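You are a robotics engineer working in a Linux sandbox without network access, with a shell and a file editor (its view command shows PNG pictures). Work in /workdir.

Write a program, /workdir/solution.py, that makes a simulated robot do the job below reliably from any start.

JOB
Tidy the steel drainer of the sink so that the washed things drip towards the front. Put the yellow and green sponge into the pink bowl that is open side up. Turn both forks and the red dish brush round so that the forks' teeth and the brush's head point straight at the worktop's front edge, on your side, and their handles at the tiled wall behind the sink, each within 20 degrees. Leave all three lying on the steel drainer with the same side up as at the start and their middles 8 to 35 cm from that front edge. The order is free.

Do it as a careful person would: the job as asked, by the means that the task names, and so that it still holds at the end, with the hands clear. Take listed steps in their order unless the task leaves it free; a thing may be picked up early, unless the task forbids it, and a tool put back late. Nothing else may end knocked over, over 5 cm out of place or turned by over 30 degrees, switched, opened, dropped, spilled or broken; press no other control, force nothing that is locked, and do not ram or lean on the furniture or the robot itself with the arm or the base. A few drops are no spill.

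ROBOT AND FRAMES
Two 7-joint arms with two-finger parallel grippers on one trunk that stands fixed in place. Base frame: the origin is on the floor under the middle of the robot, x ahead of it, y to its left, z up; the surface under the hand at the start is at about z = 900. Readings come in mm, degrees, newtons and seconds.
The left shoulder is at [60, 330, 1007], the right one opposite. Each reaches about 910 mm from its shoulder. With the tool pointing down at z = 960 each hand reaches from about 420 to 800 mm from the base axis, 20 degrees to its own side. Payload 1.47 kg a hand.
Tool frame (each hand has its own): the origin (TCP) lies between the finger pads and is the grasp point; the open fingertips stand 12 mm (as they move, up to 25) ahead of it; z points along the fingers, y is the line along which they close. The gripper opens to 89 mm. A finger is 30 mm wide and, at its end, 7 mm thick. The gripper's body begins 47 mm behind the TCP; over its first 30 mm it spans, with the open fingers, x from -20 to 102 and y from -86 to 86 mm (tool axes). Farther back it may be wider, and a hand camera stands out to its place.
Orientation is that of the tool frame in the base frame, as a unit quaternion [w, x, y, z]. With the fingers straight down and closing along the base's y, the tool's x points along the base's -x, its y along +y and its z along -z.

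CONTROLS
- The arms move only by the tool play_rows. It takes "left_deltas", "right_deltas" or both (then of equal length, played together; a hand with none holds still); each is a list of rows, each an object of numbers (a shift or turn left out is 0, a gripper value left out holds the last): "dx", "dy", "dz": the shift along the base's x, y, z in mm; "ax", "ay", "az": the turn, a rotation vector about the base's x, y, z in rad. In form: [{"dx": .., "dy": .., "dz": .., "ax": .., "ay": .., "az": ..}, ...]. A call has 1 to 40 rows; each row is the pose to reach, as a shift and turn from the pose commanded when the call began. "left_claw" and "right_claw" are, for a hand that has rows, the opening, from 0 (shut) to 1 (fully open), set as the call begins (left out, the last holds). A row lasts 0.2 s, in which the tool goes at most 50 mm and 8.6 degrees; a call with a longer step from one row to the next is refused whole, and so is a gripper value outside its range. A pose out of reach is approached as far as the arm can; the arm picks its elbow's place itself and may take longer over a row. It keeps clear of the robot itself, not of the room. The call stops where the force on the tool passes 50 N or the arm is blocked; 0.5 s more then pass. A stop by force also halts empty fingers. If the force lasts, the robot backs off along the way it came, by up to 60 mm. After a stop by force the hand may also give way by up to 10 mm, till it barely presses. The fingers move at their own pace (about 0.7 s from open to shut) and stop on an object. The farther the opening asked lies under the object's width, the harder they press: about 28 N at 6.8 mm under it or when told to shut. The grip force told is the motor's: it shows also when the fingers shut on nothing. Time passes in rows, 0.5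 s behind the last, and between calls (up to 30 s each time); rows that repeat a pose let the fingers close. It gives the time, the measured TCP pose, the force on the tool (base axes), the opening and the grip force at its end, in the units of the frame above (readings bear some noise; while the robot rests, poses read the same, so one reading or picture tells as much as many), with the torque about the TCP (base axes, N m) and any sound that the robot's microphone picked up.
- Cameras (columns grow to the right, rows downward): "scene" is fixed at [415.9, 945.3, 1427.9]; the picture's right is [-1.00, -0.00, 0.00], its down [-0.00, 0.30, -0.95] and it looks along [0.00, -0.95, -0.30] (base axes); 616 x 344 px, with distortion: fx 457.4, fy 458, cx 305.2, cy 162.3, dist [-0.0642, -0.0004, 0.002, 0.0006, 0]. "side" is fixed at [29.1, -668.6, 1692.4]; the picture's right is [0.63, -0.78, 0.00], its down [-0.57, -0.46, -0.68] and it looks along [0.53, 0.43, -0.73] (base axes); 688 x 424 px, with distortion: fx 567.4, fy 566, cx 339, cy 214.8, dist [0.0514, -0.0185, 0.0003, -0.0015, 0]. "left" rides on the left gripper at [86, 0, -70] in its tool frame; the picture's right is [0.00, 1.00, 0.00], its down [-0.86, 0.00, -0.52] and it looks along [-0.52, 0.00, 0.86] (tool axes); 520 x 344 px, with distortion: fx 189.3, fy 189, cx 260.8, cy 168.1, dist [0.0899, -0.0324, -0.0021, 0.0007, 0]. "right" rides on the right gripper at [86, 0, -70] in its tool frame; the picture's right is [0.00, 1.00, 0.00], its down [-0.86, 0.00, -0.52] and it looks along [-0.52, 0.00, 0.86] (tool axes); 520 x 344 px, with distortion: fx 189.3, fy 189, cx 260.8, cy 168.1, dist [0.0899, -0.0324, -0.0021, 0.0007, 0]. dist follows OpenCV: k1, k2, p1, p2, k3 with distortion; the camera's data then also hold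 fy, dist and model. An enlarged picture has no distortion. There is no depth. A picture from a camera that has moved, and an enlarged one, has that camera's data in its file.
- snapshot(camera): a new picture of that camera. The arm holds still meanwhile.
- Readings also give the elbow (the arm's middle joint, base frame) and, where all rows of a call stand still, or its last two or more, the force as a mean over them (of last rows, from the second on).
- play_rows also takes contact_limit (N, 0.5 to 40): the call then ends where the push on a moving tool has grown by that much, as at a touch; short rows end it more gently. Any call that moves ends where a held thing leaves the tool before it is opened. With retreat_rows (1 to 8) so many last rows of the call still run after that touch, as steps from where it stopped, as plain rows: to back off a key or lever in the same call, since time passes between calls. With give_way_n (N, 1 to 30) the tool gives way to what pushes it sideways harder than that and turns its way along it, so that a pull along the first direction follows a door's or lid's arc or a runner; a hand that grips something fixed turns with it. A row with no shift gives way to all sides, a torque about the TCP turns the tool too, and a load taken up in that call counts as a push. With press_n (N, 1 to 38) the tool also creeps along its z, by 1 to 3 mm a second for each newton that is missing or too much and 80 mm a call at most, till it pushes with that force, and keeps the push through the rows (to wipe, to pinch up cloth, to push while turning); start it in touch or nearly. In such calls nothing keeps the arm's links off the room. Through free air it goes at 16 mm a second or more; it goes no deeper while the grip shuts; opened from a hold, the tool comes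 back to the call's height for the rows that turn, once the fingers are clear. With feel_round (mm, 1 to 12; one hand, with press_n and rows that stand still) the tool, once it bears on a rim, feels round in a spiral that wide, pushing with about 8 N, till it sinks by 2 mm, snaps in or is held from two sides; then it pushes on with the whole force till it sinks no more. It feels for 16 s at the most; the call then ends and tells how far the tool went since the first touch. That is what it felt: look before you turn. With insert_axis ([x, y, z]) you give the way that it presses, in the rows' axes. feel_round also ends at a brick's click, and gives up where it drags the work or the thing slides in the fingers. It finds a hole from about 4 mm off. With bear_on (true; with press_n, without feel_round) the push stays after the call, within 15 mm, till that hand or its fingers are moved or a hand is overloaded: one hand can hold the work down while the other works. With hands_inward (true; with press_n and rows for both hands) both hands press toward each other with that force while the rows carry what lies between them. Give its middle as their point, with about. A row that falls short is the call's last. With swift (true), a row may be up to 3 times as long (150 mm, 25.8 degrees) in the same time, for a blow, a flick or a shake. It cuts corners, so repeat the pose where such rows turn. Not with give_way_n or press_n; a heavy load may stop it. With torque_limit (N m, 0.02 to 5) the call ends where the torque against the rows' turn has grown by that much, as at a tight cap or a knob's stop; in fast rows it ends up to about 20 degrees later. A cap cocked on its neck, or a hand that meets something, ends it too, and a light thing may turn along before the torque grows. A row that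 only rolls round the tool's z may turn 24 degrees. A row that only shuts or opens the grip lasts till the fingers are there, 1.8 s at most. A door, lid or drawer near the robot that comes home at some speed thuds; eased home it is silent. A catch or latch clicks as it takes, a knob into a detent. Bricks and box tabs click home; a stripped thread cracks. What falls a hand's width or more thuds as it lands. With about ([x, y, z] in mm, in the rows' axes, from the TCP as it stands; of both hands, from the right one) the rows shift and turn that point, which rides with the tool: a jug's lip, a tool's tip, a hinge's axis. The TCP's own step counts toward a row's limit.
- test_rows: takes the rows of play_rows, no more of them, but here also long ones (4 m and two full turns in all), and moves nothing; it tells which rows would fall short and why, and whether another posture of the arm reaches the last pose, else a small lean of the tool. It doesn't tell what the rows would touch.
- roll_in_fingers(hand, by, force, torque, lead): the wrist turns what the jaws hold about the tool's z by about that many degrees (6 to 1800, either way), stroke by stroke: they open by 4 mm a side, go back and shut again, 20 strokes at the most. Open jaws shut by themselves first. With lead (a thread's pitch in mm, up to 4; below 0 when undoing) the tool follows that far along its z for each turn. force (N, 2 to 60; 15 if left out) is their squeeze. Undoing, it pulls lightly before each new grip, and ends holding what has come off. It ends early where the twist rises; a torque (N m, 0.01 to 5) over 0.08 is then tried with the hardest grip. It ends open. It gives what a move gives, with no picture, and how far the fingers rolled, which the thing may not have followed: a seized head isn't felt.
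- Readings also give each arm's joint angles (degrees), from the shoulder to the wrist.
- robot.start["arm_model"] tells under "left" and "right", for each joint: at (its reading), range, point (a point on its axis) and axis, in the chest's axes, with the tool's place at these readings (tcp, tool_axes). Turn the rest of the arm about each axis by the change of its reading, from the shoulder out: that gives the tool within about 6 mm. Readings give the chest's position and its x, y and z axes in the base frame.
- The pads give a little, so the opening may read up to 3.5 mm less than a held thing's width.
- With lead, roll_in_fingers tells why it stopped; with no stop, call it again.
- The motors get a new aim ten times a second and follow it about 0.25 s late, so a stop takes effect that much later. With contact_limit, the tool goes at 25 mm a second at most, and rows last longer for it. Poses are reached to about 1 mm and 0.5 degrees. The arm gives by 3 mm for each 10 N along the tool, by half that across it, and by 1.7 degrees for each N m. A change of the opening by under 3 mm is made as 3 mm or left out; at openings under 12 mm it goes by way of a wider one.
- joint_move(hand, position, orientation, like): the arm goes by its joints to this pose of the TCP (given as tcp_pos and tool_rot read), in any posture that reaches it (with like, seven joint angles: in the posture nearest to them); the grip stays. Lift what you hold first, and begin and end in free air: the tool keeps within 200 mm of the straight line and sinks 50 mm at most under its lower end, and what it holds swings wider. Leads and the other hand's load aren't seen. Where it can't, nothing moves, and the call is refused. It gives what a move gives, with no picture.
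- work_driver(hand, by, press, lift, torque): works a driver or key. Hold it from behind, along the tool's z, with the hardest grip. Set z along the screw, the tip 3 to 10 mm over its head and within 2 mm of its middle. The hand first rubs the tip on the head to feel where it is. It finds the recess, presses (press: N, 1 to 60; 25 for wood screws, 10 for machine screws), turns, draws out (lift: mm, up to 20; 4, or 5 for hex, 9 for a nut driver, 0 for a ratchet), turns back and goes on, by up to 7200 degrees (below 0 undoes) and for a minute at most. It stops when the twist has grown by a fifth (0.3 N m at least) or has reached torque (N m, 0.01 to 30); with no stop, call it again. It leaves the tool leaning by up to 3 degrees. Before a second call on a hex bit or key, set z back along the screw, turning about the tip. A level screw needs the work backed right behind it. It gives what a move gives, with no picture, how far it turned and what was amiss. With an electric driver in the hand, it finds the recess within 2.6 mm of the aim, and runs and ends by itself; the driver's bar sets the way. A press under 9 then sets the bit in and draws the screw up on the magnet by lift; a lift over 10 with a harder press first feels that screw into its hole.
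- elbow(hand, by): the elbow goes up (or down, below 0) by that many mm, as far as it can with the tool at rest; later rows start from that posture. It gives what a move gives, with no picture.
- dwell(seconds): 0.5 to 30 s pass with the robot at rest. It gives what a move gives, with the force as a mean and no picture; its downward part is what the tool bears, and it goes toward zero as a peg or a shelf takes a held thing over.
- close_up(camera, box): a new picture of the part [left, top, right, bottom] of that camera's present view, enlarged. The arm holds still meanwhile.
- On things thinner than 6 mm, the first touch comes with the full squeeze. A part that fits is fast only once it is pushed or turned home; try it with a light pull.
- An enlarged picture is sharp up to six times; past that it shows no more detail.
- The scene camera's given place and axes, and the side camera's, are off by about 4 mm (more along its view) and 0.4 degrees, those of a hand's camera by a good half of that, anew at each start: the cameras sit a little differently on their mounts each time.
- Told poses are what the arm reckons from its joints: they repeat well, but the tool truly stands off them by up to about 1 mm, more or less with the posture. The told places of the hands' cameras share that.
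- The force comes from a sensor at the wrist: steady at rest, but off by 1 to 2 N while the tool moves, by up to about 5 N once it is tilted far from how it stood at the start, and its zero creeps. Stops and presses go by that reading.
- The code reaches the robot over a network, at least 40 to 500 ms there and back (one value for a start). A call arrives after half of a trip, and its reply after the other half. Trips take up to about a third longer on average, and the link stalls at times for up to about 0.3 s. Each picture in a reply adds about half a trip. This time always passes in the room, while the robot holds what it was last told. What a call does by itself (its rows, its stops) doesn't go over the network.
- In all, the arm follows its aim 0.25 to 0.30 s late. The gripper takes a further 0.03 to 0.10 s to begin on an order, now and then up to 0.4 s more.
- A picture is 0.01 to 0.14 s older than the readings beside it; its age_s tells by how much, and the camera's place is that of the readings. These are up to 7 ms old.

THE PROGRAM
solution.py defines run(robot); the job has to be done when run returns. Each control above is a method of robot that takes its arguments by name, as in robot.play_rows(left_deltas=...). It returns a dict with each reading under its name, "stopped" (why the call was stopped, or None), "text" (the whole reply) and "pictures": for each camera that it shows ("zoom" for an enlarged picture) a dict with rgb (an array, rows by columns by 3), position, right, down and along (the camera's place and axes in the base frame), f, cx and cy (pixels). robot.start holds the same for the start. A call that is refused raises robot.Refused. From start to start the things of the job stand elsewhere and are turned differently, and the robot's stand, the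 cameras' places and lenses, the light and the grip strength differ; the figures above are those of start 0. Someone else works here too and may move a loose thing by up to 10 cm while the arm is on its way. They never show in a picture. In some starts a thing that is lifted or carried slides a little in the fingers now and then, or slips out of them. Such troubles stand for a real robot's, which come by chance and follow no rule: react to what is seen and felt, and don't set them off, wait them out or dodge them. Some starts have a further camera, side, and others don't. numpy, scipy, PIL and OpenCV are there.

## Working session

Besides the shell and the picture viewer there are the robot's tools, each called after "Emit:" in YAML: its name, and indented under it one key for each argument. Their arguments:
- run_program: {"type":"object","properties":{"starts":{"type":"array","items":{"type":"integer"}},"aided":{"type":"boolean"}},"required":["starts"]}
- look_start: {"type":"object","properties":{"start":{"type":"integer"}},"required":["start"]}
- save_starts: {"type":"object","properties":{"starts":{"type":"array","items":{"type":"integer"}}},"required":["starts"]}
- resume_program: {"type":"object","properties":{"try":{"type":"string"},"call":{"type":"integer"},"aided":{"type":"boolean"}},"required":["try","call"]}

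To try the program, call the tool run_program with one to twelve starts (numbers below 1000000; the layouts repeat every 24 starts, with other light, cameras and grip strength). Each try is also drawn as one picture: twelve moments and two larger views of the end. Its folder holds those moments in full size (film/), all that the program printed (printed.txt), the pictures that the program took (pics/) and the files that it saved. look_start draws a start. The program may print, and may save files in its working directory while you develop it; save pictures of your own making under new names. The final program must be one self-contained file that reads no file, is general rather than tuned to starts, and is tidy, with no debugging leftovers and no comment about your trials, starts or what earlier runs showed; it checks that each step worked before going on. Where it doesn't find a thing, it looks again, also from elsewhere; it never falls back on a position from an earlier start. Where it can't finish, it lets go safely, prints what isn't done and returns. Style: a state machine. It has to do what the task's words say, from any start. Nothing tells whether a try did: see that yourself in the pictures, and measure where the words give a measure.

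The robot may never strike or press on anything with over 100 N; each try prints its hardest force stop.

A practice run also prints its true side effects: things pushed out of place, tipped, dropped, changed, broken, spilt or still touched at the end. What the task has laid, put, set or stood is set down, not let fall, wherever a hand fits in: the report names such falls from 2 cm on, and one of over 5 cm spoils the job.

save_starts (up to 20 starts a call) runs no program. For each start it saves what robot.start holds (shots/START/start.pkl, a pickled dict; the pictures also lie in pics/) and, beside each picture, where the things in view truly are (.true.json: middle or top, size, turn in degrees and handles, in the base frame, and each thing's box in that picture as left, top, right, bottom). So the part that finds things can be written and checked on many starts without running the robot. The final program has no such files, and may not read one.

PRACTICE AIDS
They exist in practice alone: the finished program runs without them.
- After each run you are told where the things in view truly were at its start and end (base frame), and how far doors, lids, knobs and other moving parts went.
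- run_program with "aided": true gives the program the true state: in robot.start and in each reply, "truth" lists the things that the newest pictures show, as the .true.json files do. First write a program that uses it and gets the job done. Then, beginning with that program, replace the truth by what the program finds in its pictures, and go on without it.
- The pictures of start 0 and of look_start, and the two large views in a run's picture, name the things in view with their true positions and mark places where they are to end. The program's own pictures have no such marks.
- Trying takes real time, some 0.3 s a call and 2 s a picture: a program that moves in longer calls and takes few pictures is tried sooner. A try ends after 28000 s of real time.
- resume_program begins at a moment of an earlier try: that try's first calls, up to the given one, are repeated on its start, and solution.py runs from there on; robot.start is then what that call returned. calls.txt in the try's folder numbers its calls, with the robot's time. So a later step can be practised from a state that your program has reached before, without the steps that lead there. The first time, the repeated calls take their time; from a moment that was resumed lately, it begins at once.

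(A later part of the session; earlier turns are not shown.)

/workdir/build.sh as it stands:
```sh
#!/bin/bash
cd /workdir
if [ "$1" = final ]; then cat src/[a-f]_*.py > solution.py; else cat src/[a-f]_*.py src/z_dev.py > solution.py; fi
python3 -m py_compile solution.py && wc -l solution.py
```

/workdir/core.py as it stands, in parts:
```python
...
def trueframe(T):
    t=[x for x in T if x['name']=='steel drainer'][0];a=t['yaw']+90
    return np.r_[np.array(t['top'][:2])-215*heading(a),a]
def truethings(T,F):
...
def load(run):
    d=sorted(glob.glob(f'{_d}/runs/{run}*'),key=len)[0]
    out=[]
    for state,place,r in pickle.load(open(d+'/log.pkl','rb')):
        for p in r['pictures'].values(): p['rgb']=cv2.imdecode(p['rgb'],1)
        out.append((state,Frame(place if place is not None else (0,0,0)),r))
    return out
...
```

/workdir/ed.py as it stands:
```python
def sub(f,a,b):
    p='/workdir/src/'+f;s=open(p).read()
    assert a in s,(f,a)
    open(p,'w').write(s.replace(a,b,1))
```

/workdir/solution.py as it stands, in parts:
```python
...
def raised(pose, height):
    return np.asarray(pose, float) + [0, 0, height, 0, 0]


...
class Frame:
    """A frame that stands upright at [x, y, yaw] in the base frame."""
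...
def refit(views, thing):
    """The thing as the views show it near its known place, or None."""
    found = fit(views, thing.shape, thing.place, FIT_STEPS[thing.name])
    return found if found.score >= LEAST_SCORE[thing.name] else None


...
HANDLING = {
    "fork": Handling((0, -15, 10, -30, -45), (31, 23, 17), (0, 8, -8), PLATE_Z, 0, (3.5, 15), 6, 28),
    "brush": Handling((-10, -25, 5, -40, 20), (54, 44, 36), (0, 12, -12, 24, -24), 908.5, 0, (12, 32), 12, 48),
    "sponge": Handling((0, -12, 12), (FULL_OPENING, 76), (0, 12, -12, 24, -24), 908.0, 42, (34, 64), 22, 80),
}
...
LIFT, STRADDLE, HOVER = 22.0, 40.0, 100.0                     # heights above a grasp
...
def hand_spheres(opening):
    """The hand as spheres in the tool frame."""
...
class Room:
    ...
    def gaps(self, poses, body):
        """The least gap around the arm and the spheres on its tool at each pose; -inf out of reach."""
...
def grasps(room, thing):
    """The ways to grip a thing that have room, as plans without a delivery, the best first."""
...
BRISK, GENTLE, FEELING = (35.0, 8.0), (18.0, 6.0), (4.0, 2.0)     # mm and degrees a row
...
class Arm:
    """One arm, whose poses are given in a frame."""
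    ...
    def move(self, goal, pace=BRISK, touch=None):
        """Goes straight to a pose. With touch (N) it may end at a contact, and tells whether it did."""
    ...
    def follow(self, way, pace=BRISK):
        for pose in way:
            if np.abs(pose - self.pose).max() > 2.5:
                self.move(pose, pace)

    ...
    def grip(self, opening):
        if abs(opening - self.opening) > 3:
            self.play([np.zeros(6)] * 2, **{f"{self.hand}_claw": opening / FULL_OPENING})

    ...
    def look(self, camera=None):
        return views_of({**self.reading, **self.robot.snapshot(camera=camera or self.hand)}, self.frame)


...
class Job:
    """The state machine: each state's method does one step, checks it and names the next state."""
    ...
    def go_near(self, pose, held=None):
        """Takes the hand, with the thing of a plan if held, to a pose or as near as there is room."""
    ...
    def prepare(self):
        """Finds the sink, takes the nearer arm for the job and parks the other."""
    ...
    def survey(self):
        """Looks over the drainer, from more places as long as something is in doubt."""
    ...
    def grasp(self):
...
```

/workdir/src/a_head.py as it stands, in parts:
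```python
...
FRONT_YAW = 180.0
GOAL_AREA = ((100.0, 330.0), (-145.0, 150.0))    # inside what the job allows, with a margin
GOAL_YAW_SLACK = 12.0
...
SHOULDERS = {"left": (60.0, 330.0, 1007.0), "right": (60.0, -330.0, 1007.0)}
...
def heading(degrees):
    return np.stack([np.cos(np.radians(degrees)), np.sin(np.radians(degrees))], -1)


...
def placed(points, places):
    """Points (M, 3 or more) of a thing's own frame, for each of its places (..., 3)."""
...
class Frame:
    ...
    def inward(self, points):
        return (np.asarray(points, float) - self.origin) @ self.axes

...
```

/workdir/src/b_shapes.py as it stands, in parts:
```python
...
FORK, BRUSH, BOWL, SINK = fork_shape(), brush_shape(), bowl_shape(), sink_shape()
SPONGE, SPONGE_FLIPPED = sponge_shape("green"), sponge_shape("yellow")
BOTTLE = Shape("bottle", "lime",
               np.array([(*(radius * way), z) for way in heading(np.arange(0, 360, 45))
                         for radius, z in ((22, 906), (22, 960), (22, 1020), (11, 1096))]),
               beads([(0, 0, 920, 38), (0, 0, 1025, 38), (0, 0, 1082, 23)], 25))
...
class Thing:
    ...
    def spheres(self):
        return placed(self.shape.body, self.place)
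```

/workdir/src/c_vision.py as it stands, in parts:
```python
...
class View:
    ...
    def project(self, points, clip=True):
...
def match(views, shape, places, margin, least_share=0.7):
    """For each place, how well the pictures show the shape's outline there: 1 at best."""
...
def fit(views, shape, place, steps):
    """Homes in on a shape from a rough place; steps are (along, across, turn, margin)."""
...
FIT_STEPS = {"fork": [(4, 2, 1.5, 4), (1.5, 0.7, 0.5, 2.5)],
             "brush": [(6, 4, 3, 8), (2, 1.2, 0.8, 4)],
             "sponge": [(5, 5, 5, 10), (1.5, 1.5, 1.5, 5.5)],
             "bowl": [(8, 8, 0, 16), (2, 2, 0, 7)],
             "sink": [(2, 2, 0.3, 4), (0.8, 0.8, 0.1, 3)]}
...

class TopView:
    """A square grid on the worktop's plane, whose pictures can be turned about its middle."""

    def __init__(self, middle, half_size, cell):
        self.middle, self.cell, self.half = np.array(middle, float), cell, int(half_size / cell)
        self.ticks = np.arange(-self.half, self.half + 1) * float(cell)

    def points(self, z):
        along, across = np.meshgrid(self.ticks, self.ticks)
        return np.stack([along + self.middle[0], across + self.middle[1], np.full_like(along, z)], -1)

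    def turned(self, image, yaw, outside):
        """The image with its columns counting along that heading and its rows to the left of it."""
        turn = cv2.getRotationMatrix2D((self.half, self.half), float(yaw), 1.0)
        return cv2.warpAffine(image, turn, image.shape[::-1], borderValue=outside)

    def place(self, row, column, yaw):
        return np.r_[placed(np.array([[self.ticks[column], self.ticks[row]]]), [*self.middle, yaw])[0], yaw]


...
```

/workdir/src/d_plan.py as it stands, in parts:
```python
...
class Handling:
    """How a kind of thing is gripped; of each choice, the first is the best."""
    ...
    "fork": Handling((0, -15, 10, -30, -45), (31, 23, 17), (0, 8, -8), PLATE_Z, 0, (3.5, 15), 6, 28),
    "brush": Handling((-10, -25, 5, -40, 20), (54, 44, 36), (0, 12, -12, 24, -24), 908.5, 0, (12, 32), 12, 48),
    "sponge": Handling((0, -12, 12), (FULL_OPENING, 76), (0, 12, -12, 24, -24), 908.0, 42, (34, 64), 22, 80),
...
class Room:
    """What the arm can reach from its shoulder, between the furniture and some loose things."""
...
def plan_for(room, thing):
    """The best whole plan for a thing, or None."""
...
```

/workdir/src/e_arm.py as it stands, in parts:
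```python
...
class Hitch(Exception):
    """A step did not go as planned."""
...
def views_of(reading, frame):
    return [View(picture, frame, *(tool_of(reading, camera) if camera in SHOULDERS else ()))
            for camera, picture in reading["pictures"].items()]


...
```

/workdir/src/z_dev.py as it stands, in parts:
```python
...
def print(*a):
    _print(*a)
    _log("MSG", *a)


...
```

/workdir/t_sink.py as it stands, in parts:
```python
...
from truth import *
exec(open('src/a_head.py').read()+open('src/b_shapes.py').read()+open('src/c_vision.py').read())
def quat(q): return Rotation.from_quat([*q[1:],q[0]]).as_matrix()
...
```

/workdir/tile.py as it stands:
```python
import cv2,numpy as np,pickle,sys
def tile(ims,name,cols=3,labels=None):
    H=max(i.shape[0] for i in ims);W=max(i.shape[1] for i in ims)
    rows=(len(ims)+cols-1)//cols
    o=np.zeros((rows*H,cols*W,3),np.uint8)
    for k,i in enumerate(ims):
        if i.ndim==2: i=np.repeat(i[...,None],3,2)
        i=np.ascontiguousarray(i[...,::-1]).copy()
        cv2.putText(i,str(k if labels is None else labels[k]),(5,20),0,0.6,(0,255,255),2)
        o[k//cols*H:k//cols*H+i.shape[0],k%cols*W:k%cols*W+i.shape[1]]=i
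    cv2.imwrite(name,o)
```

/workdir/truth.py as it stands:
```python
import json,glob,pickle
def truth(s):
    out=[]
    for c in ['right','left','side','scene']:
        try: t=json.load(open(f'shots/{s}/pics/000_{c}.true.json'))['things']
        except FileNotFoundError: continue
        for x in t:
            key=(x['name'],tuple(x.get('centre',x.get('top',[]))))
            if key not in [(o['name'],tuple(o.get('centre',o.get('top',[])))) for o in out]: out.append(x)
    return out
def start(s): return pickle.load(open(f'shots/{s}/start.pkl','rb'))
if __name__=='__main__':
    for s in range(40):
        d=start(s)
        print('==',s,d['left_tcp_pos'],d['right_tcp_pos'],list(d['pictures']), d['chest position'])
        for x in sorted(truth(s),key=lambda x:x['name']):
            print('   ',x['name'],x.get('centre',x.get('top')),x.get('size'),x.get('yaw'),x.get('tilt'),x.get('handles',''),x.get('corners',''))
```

View /workdir/view/sheet.png

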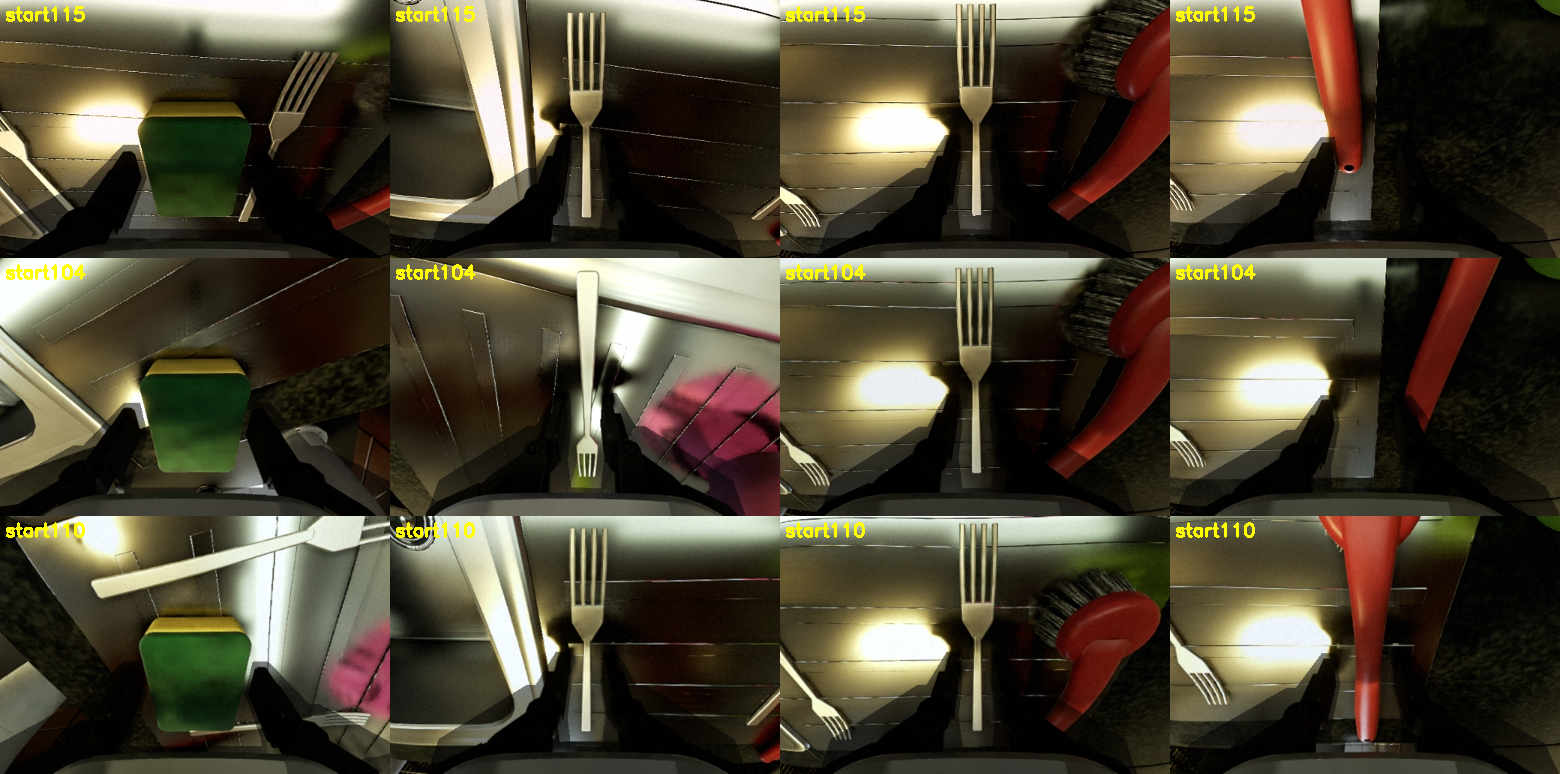

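```bash
cd /workdir && cat > t_last.py <<'E'
from core import *
import glob,re,sys
np.set_printoptions(linewidth=250)
SH=np.array([-100,-80,-60,-45,-30,-20,-10,-5,0,5,10,20,30,45,60,80,100.])
print(' '*24,SH.astype(int))
def cases(pat='runs/014_start*'):
    for d in sorted(glob.glob(pat)):
        n=d.split('/')[-1]
        L=load(n)
        lines=open(d+'/log.txt').read().split('\n')
        ap=[l for i,l in enumerate(lines) if l.startswith('APPROACH') and not lines[i-1].startswith('MSG')]
        G=[x for x in L if x[0]=='GRASP']
        for l,(s,F,r) in zip(ap,G):
            name=l.split()[1];place=np.array(re.search(r'\[(.*?)\]',l).group(1).split(),float)
            yield n,Thing({'fork':FORK,'brush':BRUSH,'sponge':SPONGE}[name],place,1),views_of(r,F)
if __name__=='__main__':
  rows=[]
  for n,t,v in cases():
    sc=[]
    for s in SH:
        offs=np.array([(s,a,b) for a in np.arange(-4,4.1,1) for b in (-2,0,2)])
        pl=placed(offs,t.place)+[0,0,t.place[2]]
        sc.append(match(v,t.shape,pl,{'fork':2.5,'brush':4,'sponge':5.5}[t.name],0.4).max())
    rows.append((t.name,n,np.round(np.array(sc)*100).astype(int),fit(v,t.shape,t.place,FIT_STEPS[t.name])))
  for name,n,sc,f in sorted(rows,key=lambda r:r[0]): print('%-7s%-16s'%(name,n),' '.join('%4d'%x for x in sc),'  fit %.2f'%f.score)
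E
python3 t_last.py
```

```text
                         [-100  -80  -60  -45  -30  -20  -10   -5    0    5   10   20   30   45   60   80  100]
brush  014_start104        0    0    0    0    0    0    0    0    0    0    0    0    0    0    0    0    0   fit 0.00
brush  014_start104       48   67   82   91   91   91   80   87  100   87   87   86   86   84   82   75   62   fit 0.82
brush  014_start109       54   58   58   64   70   77   93   89   88   89   89   89   82   80   79   85   87   fit 0.93
brush  014_start110       52   57   55   61   70   83   97   87   90   89   86   88   82   82   83   86   89   fit 0.97
brush  014_start111       51   59   53   56   70   72   81   85   96   97   88   89   84   83   86   84   82   fit 0.98
brush  014_start112       47   53   49   58   63   72   86   84   89   97   97   89   83   81   77   83   82   fit 0.99
brush  014_start114       51   65   62   65   76   82   94   97   86   84   83   83   75   75   78   85   85   fit 0.87
brush  014_start115        6    6   12   14   16   10   10    6    9    7    9    9    7   11   11   11   22   fit 0.39
brush  014_start118       66   63   60   65   72   86   91   96   91   90   90   89   81   83   82   84   82   fit 0.96
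fork   014_start104       20   60   75   75   54   46   64   75   72   60   54   47   31   33   23   29   32   fit 0.83
fork   014_start104       37   36   45   48   53   53   70   66   78   88   72   58   53   50   51   34   23   fit 0.92
fork   014_start109       30   34   43   46   59   59   72   83   95   81   74   63   55   47   52   48   49   fit 0.96
fork   014_start109       47   43   52   53   57   53   79   84   90   81   79   69   57   57   53   45   53   fit 0.94
fork   014_start110       32   36   43   39   58   62   64   72   85   84   73   58   54   49   52   40   45   fit 0.94
fork   014_start110       36   41   41   46   55   53   66   67   81   93   78   59   52   58   55   42   25   fit 0.95
fork   014_start111       37   29   45   44   54   58   67   83   95   79   74   63   57   50   51   49   37   fit 1.00
fork   014_start111       41   35   49   50   57   52   71   84   92   75   70   64   55   59   54   44   43   fit 0.99
fork   014_start112       33   36   45   43   54   58   64   75   84   89   80   71   56   51   54   40   50   fit 0.99
fork   014_start112       35   39   45   40   55   52   71   70   79   87   73   71   54   53   47   49   40   fit 0.95
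fork   014_start114       44   43   48   51   57   65   75   79   90   73   76   67   51   51   58   37   34   fit 0.94
fork   014_start114       43   43   52   57   55   65   78   78   88   74   72   57   50   54   58   38   31   fit 0.88
fork   014_start115       43   39   48   47   47   57   67   77   94   74   74   64   54   53   54   42   46   fit 0.98
fork   014_start115       39   36   42   47   50   50   70   73   88   78   74   56   50   59   47   37   29   fit 0.92
fork   014_start118       36   41   50   48   52   57   73   81   84   78   77   66   55   53   55   43   55   fit 0.98
fork   014_start118       39   39   38   50   56   54   65   81   90   81   80   62   52   55   50   39   27   fit 0.94
sponge 014_start104      -39   22   25   31   43   43   61  100  100   67   57   43   45   48   44   14    0   fit 1.00
sponge 014_start109       -9   29   25   31   39   40   57   87   97   75   51   45   60   55   44   27   -8   fit 0.97
sponge 014_start110        0   29   53   53   50   43   57   77  100   86   63   42   40   33   25   20  -43   fit 1.00
sponge 014_start111      -47   29   44   55   58   43   73   75   98   77   55   40   38   33   25   22  -43   fit 0.99
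sponge 014_start112        0    0   20   18   29   43   44   57   93  100   78   43   58   55   44   29  -46   fit 1.00
sponge 014_start114      -47   29   44   60   54   70   75   64   75   75   50   33   33   27   27   22  -41   fit 0.71
sponge 014_start115      -11   14   43   55   52   50   58   69   95   84   59   44   35   29   26   22  -15   fit 0.96
sponge 014_start118      -39   24   39   51   54   50   68   74   91   79   54   43   33   29   25   22  -12   fit 0.96
```

```bash
cd /workdir && cat > exp_tail.py <<'E'

def run(robot):
    import pickle
    job = Job(robot)
    job.prepare(); job.survey()
    arm, out = job.arm, []
    for thing in [t for t in job.scene.things if t.name in HANDLING][::-1]:
        room = job.room(without=thing)
        sides = {}
        for g in grasps(room, thing):
            sides.setdefault(round(g.grasp[3]) % 360, g)
        for g in list(sides.values())[:2 if thing.name != "sponge" else 1]:
            arm.grip(g.opening)
            job.go_near(raised(g.grasp, HOVER))
            seen = refit(arm.look(), thing) or thing
            base = g.grasp + np.r_[(seen.place - thing.place)[:2], 0, (seen.place - thing.place)[2], 0]
            for along, across in ((-90, 5), (-60, -5), (-35, 3), (0, 0), (35, -3), (60, 5), (90, 0)):
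                if thing.name == "sponge" and abs(along) > 70: continue
                shift = placed(np.array([[along, across]], float), [0, 0, seen.place[2]])[0]
                pose = base + np.r_[shift, 1.5, 0, 0]
                if room.gaps(pose, hand_spheres(g.opening))[0] < 2 or (thing.name != "sponge" and along > 40 and arm.opening < 30): continue
                try:
                    arm.follow([np.r_[arm.pose[:2], pose[2] + 45, arm.pose[3:]], raised(pose, 45), raised(pose, 15)], GENTLE)
                    arm.move(pose, FEELING, touch=2)
                except Hitch as h:
                    print(h); continue
                r = {**arm.reading, **robot.snapshot(camera=arm.hand)}
                out.append((thing.name, seen.place + np.r_[shift, 0], along, arm.frame.place, r))
            arm.move(raised(arm.pose, 60), GENTLE)
    pickle.dump(out, open("slid.pkl", "wb"))
E
cat src/[a-f]_*.py exp_tail.py > solution.py && python3 -m py_compile solution.py
```

```text
(no output)
```

Emit:
resume_program:
  try: "014_start104"
  call: 0

```text
refused: call: 1 to 139 in that try
```

```bash
cd /workdir && python3 - <<'E'
s=open('exp_tail.py').read()
s=s.replace('''    job.prepare(); job.survey()
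''','''    job.arm = Arm(robot, "right"); job.arm.frame = Frame([337.0, -269.0, 0]); job.survey()
''')
open('exp_tail.py','w').write(s)
E
cat src/[a-f]_*.py exp_tail.py > solution.py && python3 -m py_compile solution.py
```

```text
(no output)
```

Emit:
resume_program:
  try: "014_start104"
  call: 1

```text
start 104: the program ran to its end; ended at 311 s after 247 calls; force stops 0; side effects: none; picture: runs/015_start104/film.png
truly, at the start (base frame, mm): sponge middle [403.0, -186.0, 918.0]; mixing bowl middle [781.0, -236.0, 941.0], turned 104.0 degrees; fork middle [582.0, -182.0, 907.0], turned -168.0 degrees; steel drainer top [550.0, -270.0, 902.0], turned -90.0 degrees; fork middle [551.0, -348.0, 906.0], turned -90.0 degrees; dish brush middle [530.0, -428.0, 922.0], turned 0.0 degrees; dish soap bottle middle [640.0, -538.0, 1000.0], turned -90.0 degrees
truly, at the end (base frame, mm): sponge middle [403.0, -186.0, 918.0]; mixing bowl middle [781.0, -236.0, 941.0], turned 104.0 degrees; fork middle [583.0, -182.0, 907.0], turned -170.0 degrees; steel drainer top [550.0, -270.0, 902.0], turned -90.0 degrees; fork middle [552.0, -348.0, 906.0], turned -90.0 degrees; dish brush middle [530.0, -428.0, 922.0], turned 0.0 degrees
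truly, parts that move: filter tap lever turns from 0 (shut) to 60 (open) degrees: -0 at the start, -0 to -0 on the way, -0 at the end; worktop lamp switch turns from -7 (shut) to 7 (open) degrees: 7 at the start, 7 to 7 on the way, 7 at the end; pan cupboard door turns from 0 (shut) to 100 (open) degrees: 0 at the start, 0 to 0 on the way, 0 at the end
```

```bash
cd /workdir && cat > t_slid.py <<'E'
from core import *
from t_last import cases
import time
SHP={'fork':FORK,'brush':BRUSH,'sponge':SPONGE}
def allcases():
    for name,place,along,fp,r in pickle.load(open('runs/015_start104/slid.pkl','rb')):
        yield 'exp%+d'%along,Thing(SHP[name],place,1),views_of(r,Frame(fp))
    yield from cases('runs/01[46-9]_start*')
def ends_shape(shape):
    o=shape.outline
    return replace(shape,outline=o[np.abs(o[:,3])==1])
if __name__=='__main__':
  rows=[]
  for n,t,v in allcases():
    t0=time.time()
    offs=np.array(list(product(np.arange(-105,106,3.0),np.arange(-15,16,1.5),(-2,0,2))))
    pl=placed(offs,t.place)+[0,0,t.place[2]]
    m=FIT_STEPS[t.name][-1][3]
    sc=match(v,t.shape,pl,m,0.4)
    near=(np.abs(offs[:,0])<16)&(np.abs(offs[:,1])<7);far=np.abs(offs[:,0])>24
    e=match(v,ends_shape(t.shape),pl[near],15,0.3)
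    rows.append((t.name,n,sc[near].max(),sc[far].max(),offs[sc.argmax()],e.max(),match(v,ends_shape(t.shape),[pl[near][sc[near].argmax()]],20,0.3)[0],time.time()-t0))
  for r in sorted(rows,key=lambda r:r[0]): print('%-7s%-14s near %.2f far %.2f'%r[:4],'d %+.2f'%(r[2]-r[3]),r[4],'ends %.2f %.2f  %.2fs'%r[5:])
E
python3 t_slid.py
```

```text
                         [-100  -80  -60  -45  -30  -20  -10   -5    0    5   10   20   30   45   60   80  100]
brush  exp-90         near 0.52 far 1.00 d -0.48 [96. -3.  2.] ends 0.00 0.00  0.04s
brush  exp-60         near 0.69 far 0.96 d -0.28 [66.  6.  0.] ends 0.00 0.00  0.03s
brush  exp-35         near 0.83 far 0.92 d -0.09 [33.  -4.5  0. ] ends 0.23 0.00  0.03s
brush  exp+0          near 0.91 far 0.91 d +0.01 [-12.    1.5   0. ] ends 1.00 0.00  0.03s
brush  exp+35         near 0.83 far 0.99 d -0.16 [-36.   3.   0.] ends 0.33 0.00  0.03s
brush  exp+60         near 0.69 far 1.00 d -0.31 [-63.  -3.   0.] ends 0.65 0.00  0.03s
brush  exp+90         near 0.55 far 1.00 d -0.45 [-90.    1.5   0. ] ends 0.69 0.00  0.04s
brush  exp-90         near 0.64 far 1.00 d -0.36 [84. -9. -2.] ends 0.00 0.00  0.04s
brush  exp-60         near 0.77 far 1.00 d -0.23 [57.  3.  0.] ends 0.00 0.00  0.04s
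brush  exp-35         near 0.91 far 1.00 d -0.09 [33. -3.  0.] ends 0.00 0.00  0.04s
brush  exp+0          near 1.00 far 0.89 d +0.11 [-21.   -1.5   0. ] ends 0.00 0.00  0.04s
brush  exp+35         near 0.91 far 1.00 d -0.09 [-42.   3.   0.] ends 0.00 0.00  0.03s
brush  exp+60         near 0.84 far 0.98 d -0.15 [-60.   -4.5   0. ] ends 0.00 0.00  0.03s
brush  exp+90         near 0.73 far 1.00 d -0.27 [-90.   0.   0.] ends 0.00 0.00  0.03s
brush  014_start104   near 0.00 far 0.00 d +0.00 [-105.  -15.   -2.] ends 0.00 0.00  0.03s
brush  014_start104   near 1.00 far 0.91 d +0.09 [-3.  -1.5  0. ] ends 1.00 0.00  0.03s
brush  014_start109   near 0.96 far 0.88 d +0.09 [-9.  0.  0.] ends 1.00 0.00  0.03s
brush  014_start110   near 0.97 far 0.89 d +0.07 [-9.   1.5  0. ] ends 1.00 0.00  0.02s
brush  014_start111   near 0.98 far 0.87 d +0.11 [3.  1.5 0. ] ends 1.00 0.00  0.02s
brush  014_start112   near 0.99 far 0.88 d +0.12 [9. 0. 0.] ends 1.00 1.00  0.02s
brush  014_start114   near 0.92 far 0.90 d +0.02 [-6.  0.  0.] ends 0.51 0.00  0.02s
brush  014_start115   near 0.11 far 0.82 d -0.71 [105.  15.   0.] ends 0.00 0.00  0.02s
brush  014_start118   near 1.00 far 0.89 d +0.11 [-6.  0.  0.] ends 1.00 0.00  0.02s
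fork   exp-90         near 0.34 far 1.00 d -0.65 [93.  -4.5  0. ] ends 0.78 -0.99  0.05s
fork   exp-60         near 0.46 far 1.00 d -0.54 [66.   4.5  0. ] ends 0.89 0.32  0.04s
fork   exp-35         near 0.54 far 0.93 d -0.39 [42. -3.  0.] ends 0.47 -0.64  0.05s
fork   exp+0          near 0.96 far 0.58 d +0.38 [3. 0. 0.] ends 1.00 0.90  0.04s
fork   exp+35         near 0.58 far 0.95 d -0.37 [-33.   3.   0.] ends 0.66 1.00  0.04s
fork   exp+60         near 0.44 far 0.98 d -0.53 [-57.   -4.5   0. ] ends 0.55 -0.41  0.04s
fork   exp-60         near 0.42 far 0.98 d -0.56 [54.   4.5  0. ] ends 0.95 -0.14  0.04s
fork   exp+35         near 0.59 far 0.93 d -0.34 [-36.   3.   0.] ends 0.92 -0.34  0.05s
fork   exp-60         near 0.29 far 0.99 d -0.70 [60.  6.  0.] ends 0.84 -0.07  0.04s
fork   exp-35         near 0.49 far 0.99 d -0.51 [36. -3.  0.] ends 0.28 0.38  0.04s
fork   exp+0          near 0.89 far 0.55 d +0.34 [0.  1.5 0. ] ends 0.99 0.93  0.05s
fork   exp+35         near 0.49 far 0.91 d -0.42 [-33.    4.5   0. ] ends 0.62 0.96  0.04s
fork   exp+60         near 0.46 far 0.94 d -0.48 [-57.  -3.   0.] ends 0.63 -0.48  0.04s
fork   exp+90         near 0.26 far 1.00 d -0.73 [-90.    1.5   0. ] ends 0.23 -0.29  0.05s
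fork   exp-60         near 0.36 far 0.80 d -0.44 [51.  6.  0.] ends 0.94 -0.41  0.05s
fork   exp-35         near 0.49 far 0.81 d -0.32 [27. -3.  2.] ends 0.88 0.68  0.04s
fork   exp+0          near 0.87 far 0.74 d +0.13 [-3.  0.  2.] ends 1.00 1.00  0.04s
fork   exp+35         near 0.56 far 0.95 d -0.39 [-39.   3.   2.] ends 0.60 0.19  0.04s
fork   exp+60         near 0.51 far 0.79 d -0.28 [-66.   -4.5   2. ] ends 0.96 -0.34  0.05s
fork   exp+90         near 0.46 far 0.79 d -0.33 [-96.    1.5   0. ] ends 0.98 0.14  0.05s
fork   014_start104   near 0.80 far 0.75 d +0.04 [-3.   1.5  0. ] ends 1.00 1.00  0.04s
fork   014_start104   near 0.93 far 0.56 d +0.37 [3. 0. 0.] ends 1.00 0.99  0.04s
fork   014_start109   near 0.95 far 0.69 d +0.27 [0. 0. 0.] ends 1.00 1.00  0.05s
fork   014_start109   near 0.90 far 0.67 d +0.23 [-3.  0.  0.] ends 1.00 0.88  0.04s
fork   014_start110   near 0.85 far 0.57 d +0.28 [ 0.  -1.5  0. ] ends 1.00 0.99  0.04s
fork   014_start110   near 0.96 far 0.63 d +0.33 [ 3.  -1.5  0. ] ends 1.00 0.99  0.04s
fork   014_start111   near 0.95 far 0.62 d +0.33 [0. 0. 0.] ends 1.00 1.00  0.04s
fork   014_start111   near 0.95 far 0.65 d +0.30 [-3.  0.  0.] ends 1.00 1.00  0.04s
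fork   014_start112   near 0.94 far 0.60 d +0.34 [3. 0. 0.] ends 1.00 1.00  0.04s
fork   014_start112   near 0.92 far 0.62 d +0.30 [3. 0. 0.] ends 1.00 1.00  0.04s
fork   014_start114   near 0.90 far 0.67 d +0.22 [0. 0. 0.] ends 1.00 0.99  0.03s
fork   014_start114   near 0.88 far 0.66 d +0.22 [0. 0. 0.] ends 1.00 1.00  0.03s
fork   014_start115   near 0.91 far 0.60 d +0.30 [ 0.  -1.5  0. ] ends 1.00 1.00  0.04s
fork   014_start115   near 0.95 far 0.60 d +0.35 [3. 0. 0.] ends 1.00 0.99  0.03s
fork   014_start118   near 0.92 far 0.62 d +0.31 [3. 0. 0.] ends 1.00 0.99  0.04s
fork   014_start118   near 0.92 far 0.62 d +0.31 [ 3.  -1.5  0. ] ends 1.00 1.00  0.04s
sponge exp-60         near 0.54 far 1.00 d -0.46 [54.   1.5  0. ] ends 0.22 0.00  0.01s
sponge exp-35         near 0.52 far 1.00 d -0.48 [30.  -7.5  0. ] ends 0.37 1.00  0.02s
sponge exp+0          near 1.00 far 0.58 d +0.42 [-3. -3. -2.] ends 1.00 1.00  0.01s
sponge exp+35         near 0.46 far 1.00 d -0.54 [-39.   0.  -2.] ends 0.00 0.21  0.01s
sponge exp+60         near 0.36 far 1.00 d -0.64 [-63.  -9.   0.] ends 0.07 0.00  0.02s
sponge 014_start104   near 1.00 far 0.58 d +0.42 [-3. -3. -2.] ends 1.00 1.00  0.02s
sponge 014_start109   near 0.97 far 0.64 d +0.33 [0.  1.5 2. ] ends 1.00 0.90  0.02s
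sponge 014_start110   near 1.00 far 0.58 d +0.42 [ 0. -3.  0.] ends 1.00 0.99  0.01s
sponge 014_start111   near 0.98 far 0.58 d +0.40 [0. 0. 2.] ends 1.00 1.00  0.01s
sponge 014_start112   near 1.00 far 0.58 d +0.42 [ 3. -6. -2.] ends 1.00 1.00  0.01s
sponge 014_start114   near 0.75 far 0.67 d +0.08 [0. 0. 0.] ends 1.00 1.00  0.01s
sponge 014_start115   near 0.95 far 0.58 d +0.37 [ 0. -3.  0.] ends 1.00 1.00  0.01s
sponge 014_start118   near 0.91 far 0.54 d +0.37 [0. 3. 0.] ends 1.00 1.00  0.01s
```

```bash
cd /workdir && python3 - <<'E'
from t_slid import *
ims=[]
for n,t,v in allcases():
    if t.name=='brush' and n in('exp+0','014_start114','014_start112'):
        v=v[0];im=cv2.resize(raw(v),None,fx=2,fy=2)
        c,r=v.project(placed(BRUSH.outline[:,:3],t.place))
        for x,y in zip(c,r): cv2.circle(im,(int(2*x+.5),int(2*y+.5)),2,(0,255,255),-1)
        ims.append(im[:,340:700])
tile(ims,'view/sheet.png',4)
E
```

```text
                         [-100  -80  -60  -45  -30  -20  -10   -5    0    5   10   20   30   45   60   80  100]
```

View /workdir/view/sheet.png

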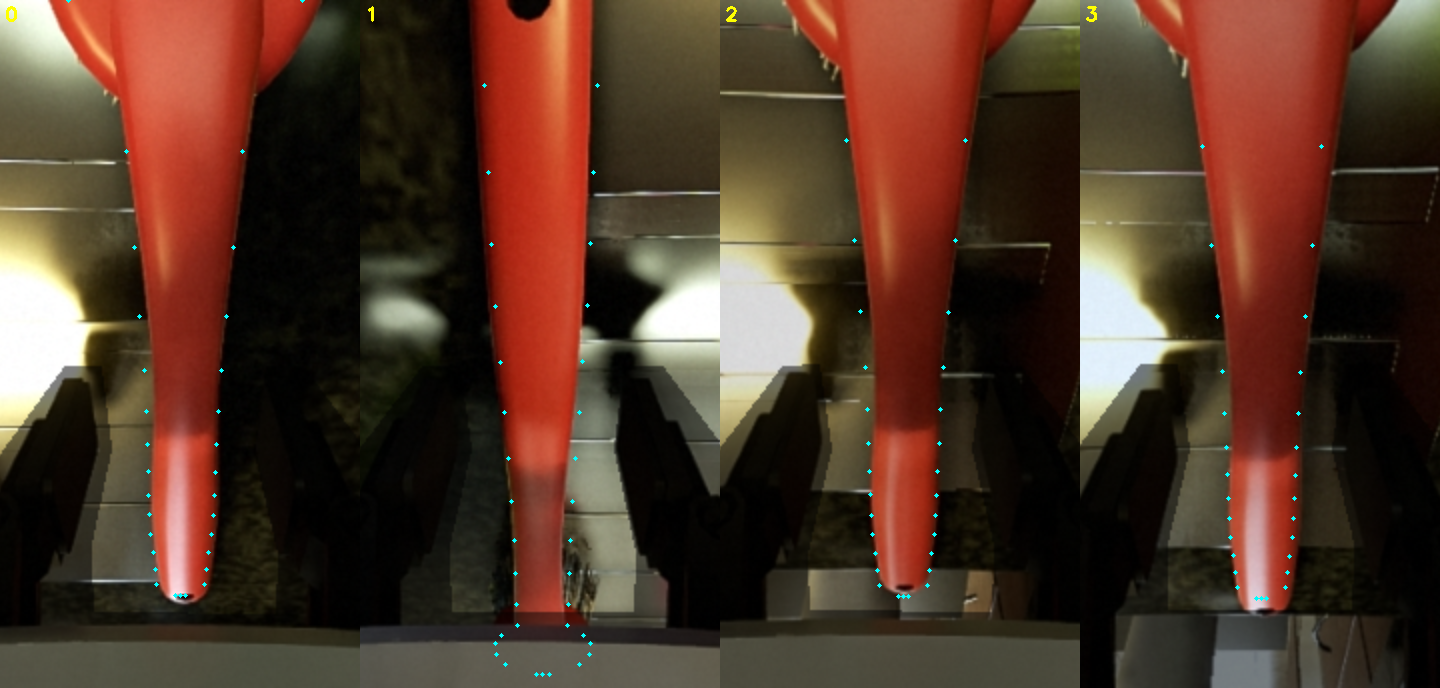

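```bash
cd /workdir && python3 - <<'E'
from ed import sub
sub('c_vision.py','''class TopView:''','''def lies_unmoved(views, thing):
    """Whether views from its grasp show the thing at its known place, rather than slid along."""
    offsets = np.array(list(product(np.arange(-105, 106, 3.0), np.arange(-15, 16, 1.5), (-2, 0, 2))))
    places = placed(offsets, thing.place) + [0, 0, thing.place[2]]
    scores = match(views, thing.shape, places, FIT_STEPS[thing.name][-1][3], least_share=0.4)
    here = scores[(np.abs(offsets[:, 0]) < 16) & (np.abs(offsets[:, 1]) < 7)].max()
    return here > max(scores.max() - 0.06, 0.3)


class TopView:''')
sub('f_job.py','''        arm.look()
        arm.grip(handling.squeeze)
''','''        if not lies_unmoved(arm.look(), plan.thing):
            raise Hitch(f"the {plan.thing.name} has been moved")
        arm.grip(handling.squeeze)
''')
sub('a_head.py','GOAL_AREA = ((100.0, 330.0)','GOAL_AREA = ((110.0, 330.0)')
E
./build.sh; python3 - <<'E'
from t_slid import *
print([(n,t.name) for n,t,v in allcases() if lies_unmoved(v,t)!=(not n.startswith('exp') or n=='exp+0')])
E
cat > t_moved.py <<'E'
from core import *
import time,sys
rng=np.random.default_rng(int(sys.argv[2]) if len(sys.argv)>2 else 0)
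which=sys.argv[1]
def clear(t,th):
    if t.shape is BOWL:
        if t.place[0]>525 or t.place[1]>110 or (t.place[1]<-235 and t.place[0]>170): return False
        return all(clear(o,[t]) for o in th)
    sp=t.spheres()
    if sp[:,0].max()>595 or t.place[0]<35 or sp[:,1].max()>200 : return False
    if ((sp[:,0]>245)&(sp[:,1]-sp[:,3]<-325)).any(): return False
    for o in th:
        if o.shape is BOWL:
            r=np.linalg.norm(sp[:,:2]-o.place[:2],axis=1)
            if (r-sp[:,3]*.8<34+(sp[:,2]-902)*58/78).any(): return False
        else:
            q=o.spheres()
            if (cdist(sp[:,:3],q[:,:3])-q[:,3]-sp[:,3:]).min()<(-5 if o.shape is BOTTLE else 0): return False
    return True
bad=0;N=0
for s in range(24):
    T=truth(s);F=Frame(trueframe(T));th=truethings(T,F)
    if s==21: th.append(Thing(BOTTLE,np.array([252.,-220,0]),1))
    sh=F.inward(SHOULDERS['left' if s==21 else 'right'])
    if which=='brush':
        th=[t for t in th if t.name not in('fork','sponge')]+[Thing(FORK,np.array([200.,v,180]),1) for v in (105,35)]
    if which=='fork': th=[t for t in th if t.name!='sponge']
    for k in range(6):
        cand=[t for t in th if t.name==which];t=cand[k%len(cand)]
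        rest=[x for x in th if x is not t]
        for _ in range(100):
            m=Thing(t.shape,t.place+np.r_[rng.uniform(50,100)*heading(rng.uniform(0,360)),0],1)
            if clear(m,rest): break
        else: continue
        t0=time.time()
        if which=='bowl':
            sp=[x for x in rest if x.name=='sponge'][0]
            p=plan_for(Room(sh,[x for x in rest if x is not sp]+[m]),sp)
        else: p=plan_for(Room(sh,rest),m)
        N+=1
        if p is None:
            bad+=1;print(s,'NO PLAN',m.place,'grasps',len(grasps(Room(sh,rest),m)) if which!='bowl' else '',[(x.name,x.place[:2]) for x in rest if x.name in('bowl','bottle')],'sh',sh,round(time.time()-t0,1),flush=True)
        elif time.time()-t0>5 or p.cost>12: print(s,'hard',m.place,p.grasp,p.opening,p.drop,round(p.way[-1][2]),round(p.cost,1),round(time.time()-t0,1),flush=True)
print(which,bad,N)
E
(timeout 550 python3 t_moved.py brush > /tmp/b.txt &  timeout 550 python3 t_moved.py fork > /tmp/f.txt; wait); cat /tmp/b.txt /tmp/f.txt | cut -c1-220
```

```text
1191 solution.py
                         [-100  -80  -60  -45  -30  -20  -10   -5    0    5   10   20   30   45   60   80  100]
[('014_start104', 'brush'), ('014_start115', 'brush')]
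1 hard [ 57.3 -64.7 -14. ] [ 47.6 -62.3 933.3 -14.    0. ] 54 [ 210.   -65.   933.3 -180.     0. ] 955 1.4 12.8
21 NO PLAN [ 181.7 -155.5    0. ] grasps 0 [('bowl', array([442.7,  -8.5])), ('bottle', array([ 252., -220.]))] sh [-159.8  510.5 1007. ] 0.2
21 NO PLAN [ 116.1 -162.6    0. ] grasps 0 [('bowl', array([442.7,  -8.5])), ('bottle', array([ 252., -220.]))] sh [-159.8  510.5 1007. ] 0.2
brush 2 144
0 NO PLAN [207.4 -77.2   0. ] grasps 0 [('bowl', array([430., -65.])), ('bottle', array([ 219., -220.]))] sh [-225.  -60. 1007.] 0.1
1 NO PLAN [163.5 171.2   0. ] grasps 0 [('bowl', array([ 484., -139.])), ('bottle', array([ 206., -220.]))] sh [-175.  -10. 1007.] 0.1
6 NO PLAN [154.6 189.6   0. ] grasps 0 [('bowl', array([424., -22.])), ('bottle', array([ 247., -220.]))] sh [-225.  -60. 1007.] 0.1
8 NO PLAN [ 257.4 -126.1    0. ] grasps 0 [('bowl', array([446.,  34.])), ('bottle', array([ 305., -268.]))] sh [-275.  -60. 1007.] 0.1
8 NO PLAN [ 188.5 -128.     0. ] grasps 0 [('bowl', array([446.,  34.])), ('bottle', array([ 305., -268.]))] sh [-275.  -60. 1007.] 0.1
9 NO PLAN [251.6 175.4   0. ] grasps 0 [('bowl', array([ 430., -141.])), ('bottle', array([ 266., -220.]))] sh [-175.  -10. 1007.] 0.1
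10 NO PLAN [251.2 175.    0. ] grasps 0 [('bowl', array([519., -54.])), ('bottle', array([ 305., -241.]))] sh [-225.  -60. 1007.] 0.1
11 NO PLAN [292.7 164.7   0. ] grasps 0 [('bowl', array([510., -47.])), ('bottle', array([ 305., -259.]))] sh [-275.  -60. 1007.] 0.1
11 NO PLAN [264.7 160.1   0. ] grasps 0 [('bowl', array([510., -47.])), ('bottle', array([ 305., -259.]))] sh [-275.  -60. 1007.] 0.1
13 NO PLAN [197.9 -72.7   0. ] grasps 0 [('bowl', array([ 444., -117.])), ('bottle', array([ 216., -220.]))] sh [-275.  -10. 1007.] 0.1
14 NO PLAN [270.3 183.7   0. ] grasps 0 [('bowl', array([424., -67.])), ('bottle', array([ 269., -220.]))] sh [-175.  -10. 1007.] 0.1
14 NO PLAN [130.8 168.8   0. ] grasps 0 [('bowl', array([424., -67.])), ('bottle', array([ 269., -220.]))] sh [-175.  -10. 1007.] 0.1
15 NO PLAN [206.2 166.1   0. ] grasps 0 [('bowl', array([510., -35.])), ('bottle', array([ 223., -220.]))] sh [-275.  -60. 1007.] 0.1
16 NO PLAN [101.9 -88.4   1. ] grasps 0 [('bowl', array([503., -38.])), ('bottle', array([ 240., -220.]))] sh [-225.  -60. 1007.] 0.1
20 NO PLAN [101.7 179.6   0. ] grasps 0 [('bowl', array([500., -73.])), ('bottle', array([ 238., -220.]))] sh [-275.  -10. 1007.] 0.1
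21 NO PLAN [237.  -74.4   0. ] grasps 0 [('bowl', array([442.7,  -8.5])), ('bottle', array([ 252., -220.]))] sh [-159.8  510.5 1007. ] 0.1
21 NO PLAN [249.5 180.3   0. ] grasps 0 [('bowl', array([442.7,  -8.5])), ('bottle', array([ 252., -220.]))] sh [-159.8  510.5 1007. ] 0.1
fork 17 144
```

```bash
cd /workdir && cat > t_21.py <<'E'
from core import *
T=truth(21);F=Frame(trueframe(T));th=truethings(T,F)+[Thing(BOTTLE,np.array([252.,-220,0]),1)]
sh=F.inward(SHOULDERS['left']);print(sh,F.inward(SHOULDERS['right']),[(t.name,t.place) for t in th])
rest=[t for t in th if t.name in('bowl','bottle')]+[Thing(FORK,np.array([200.,v,180]),1) for v in (105,35)]
def table():
    for v in (-120,-140,-160,-180,-200):
        row=[]
        for u in (60,100,140,180,220):
            p=plan_for(Room(sh,rest),Thing(BRUSH,np.array([u,v,0.]),1))
            row.append('%14s'%('-' if not p else '%d/%d/%d'%(p.grasp[0]-u,p.grasp[4],p.way[-1][2])))
        print(v,*row)
table()
HANDLING['brush']=replace(HANDLING['brush'],offsets=(-10,-25,5,-40,20,-60),leans=(0,12,-12,24,-24,38,-38))
table()
E
(timeout 550 python3 t_21.py > /tmp/b.txt &  (timeout 250 python3 t_moved.py sponge; timeout 250 python3 t_moved.py bowl) > /tmp/f.txt; wait); cat /tmp/b.txt /tmp/f.txt | cut -c1-260
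```

```text
[-159.8  510.5 1007. ] [-626.5   43.8 1007. ] [('sponge', array([246.1,  48.1, 172.3])), ('bowl', array([442.7,  -8.5,   0. ])), ('fork', array([174.7, 135.1,   0. ])), ('fork', array([164.8, -30.4,   0. ])), ('brush', array([ 142.9, -110.3,    0. ])), ('bottl
-120      -10/0/955      -10/0/955     -10/12/957     -40/12/957     -10/24/959
-140      -25/0/955     -10/12/957     -10/24/959     -25/24/959              -
-160     -10/24/959     -25/24/959              -              -              -
-180              -              -              -              -              -
-200              -              -              -              -              -
-120      -10/0/955      -10/0/955      -60/0/955     -40/12/957     -10/24/959
-140      -25/0/955     -10/12/957     -60/12/957     -25/24/959     -60/24/959
-160     -60/12/957     -25/24/959              -     -10/38/971     -60/38/959
-180     -10/38/959     -40/38/959              -              -              -
-200              -              -              -              -              -
23 NO PLAN [419.5  59.1 133.2] grasps 20 [('bowl', array([ 502., -165.])), ('bottle', array([ 282., -220.]))] sh [-275.  -60. 1007.] 3.5
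23 NO PLAN [358.4 150.3 133.2] grasps 36 [('bowl', array([ 502., -165.])), ('bottle', array([ 282., -220.]))] sh [-275.  -60. 1007.] 5.7
23 NO PLAN [423.9  51.9 133.2] grasps 20 [('bowl', array([ 502., -165.])), ('bottle', array([ 282., -220.]))] sh [-275.  -60. 1007.] 2.3
sponge 3 144
3 NO PLAN [491.1  73.7   0. ] grasps  [('bottle', array([ 305., -261.]))] sh [-225.  -60. 1007.] 1.2
3 NO PLAN [508.1  59.    0. ] grasps  [('bottle', array([ 305., -261.]))] sh [-225.  -60. 1007.] 1.1
3 NO PLAN [504.1  74.7   0. ] grasps  [('bottle', array([ 305., -261.]))] sh [-225.  -60. 1007.] 0.9
8 NO PLAN [510.6  74.4   0. ] grasps  [('bottle', array([ 305., -268.]))] sh [-275.  -60. 1007.] 0.2
11 NO PLAN [523.9  41.8   0. ] grasps  [('bottle', array([ 305., -259.]))] sh [-275.  -60. 1007.] 0.1
15 NO PLAN [507.1  38.8   0. ] grasps  [('bottle', array([ 223., -220.]))] sh [-275.  -60. 1007.] 0.2
21 NO PLAN [500.9 -19.    0. ] grasps  [('bottle', array([ 252., -220.]))] sh [-159.8  510.5 1007. ] 0.1
21 NO PLAN [499.9 -33.5   0. ] grasps  [('bottle', array([ 252., -220.]))] sh [-159.8  510.5 1007. ] 0.1
21 NO PLAN [453.3 -79.7   0. ] grasps  [('bottle', array([ 252., -220.]))] sh [-159.8  510.5 1007. ] 0.1
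bowl 9 144
```

```bash
cd /workdir && python3 - <<'E'
from ed import sub
sub('d_plan.py','Handling((-10, -25, 5, -40, 20), (54, 44, 36), (0, 12, -12, 24, -24), 908.5','Handling((-10, -25, 5, -40, 20, -60), (54, 44, 36), (0, 12, -12, 24, 38), 908.5')
E
./build.sh
```

```text
1191 solution.py
```

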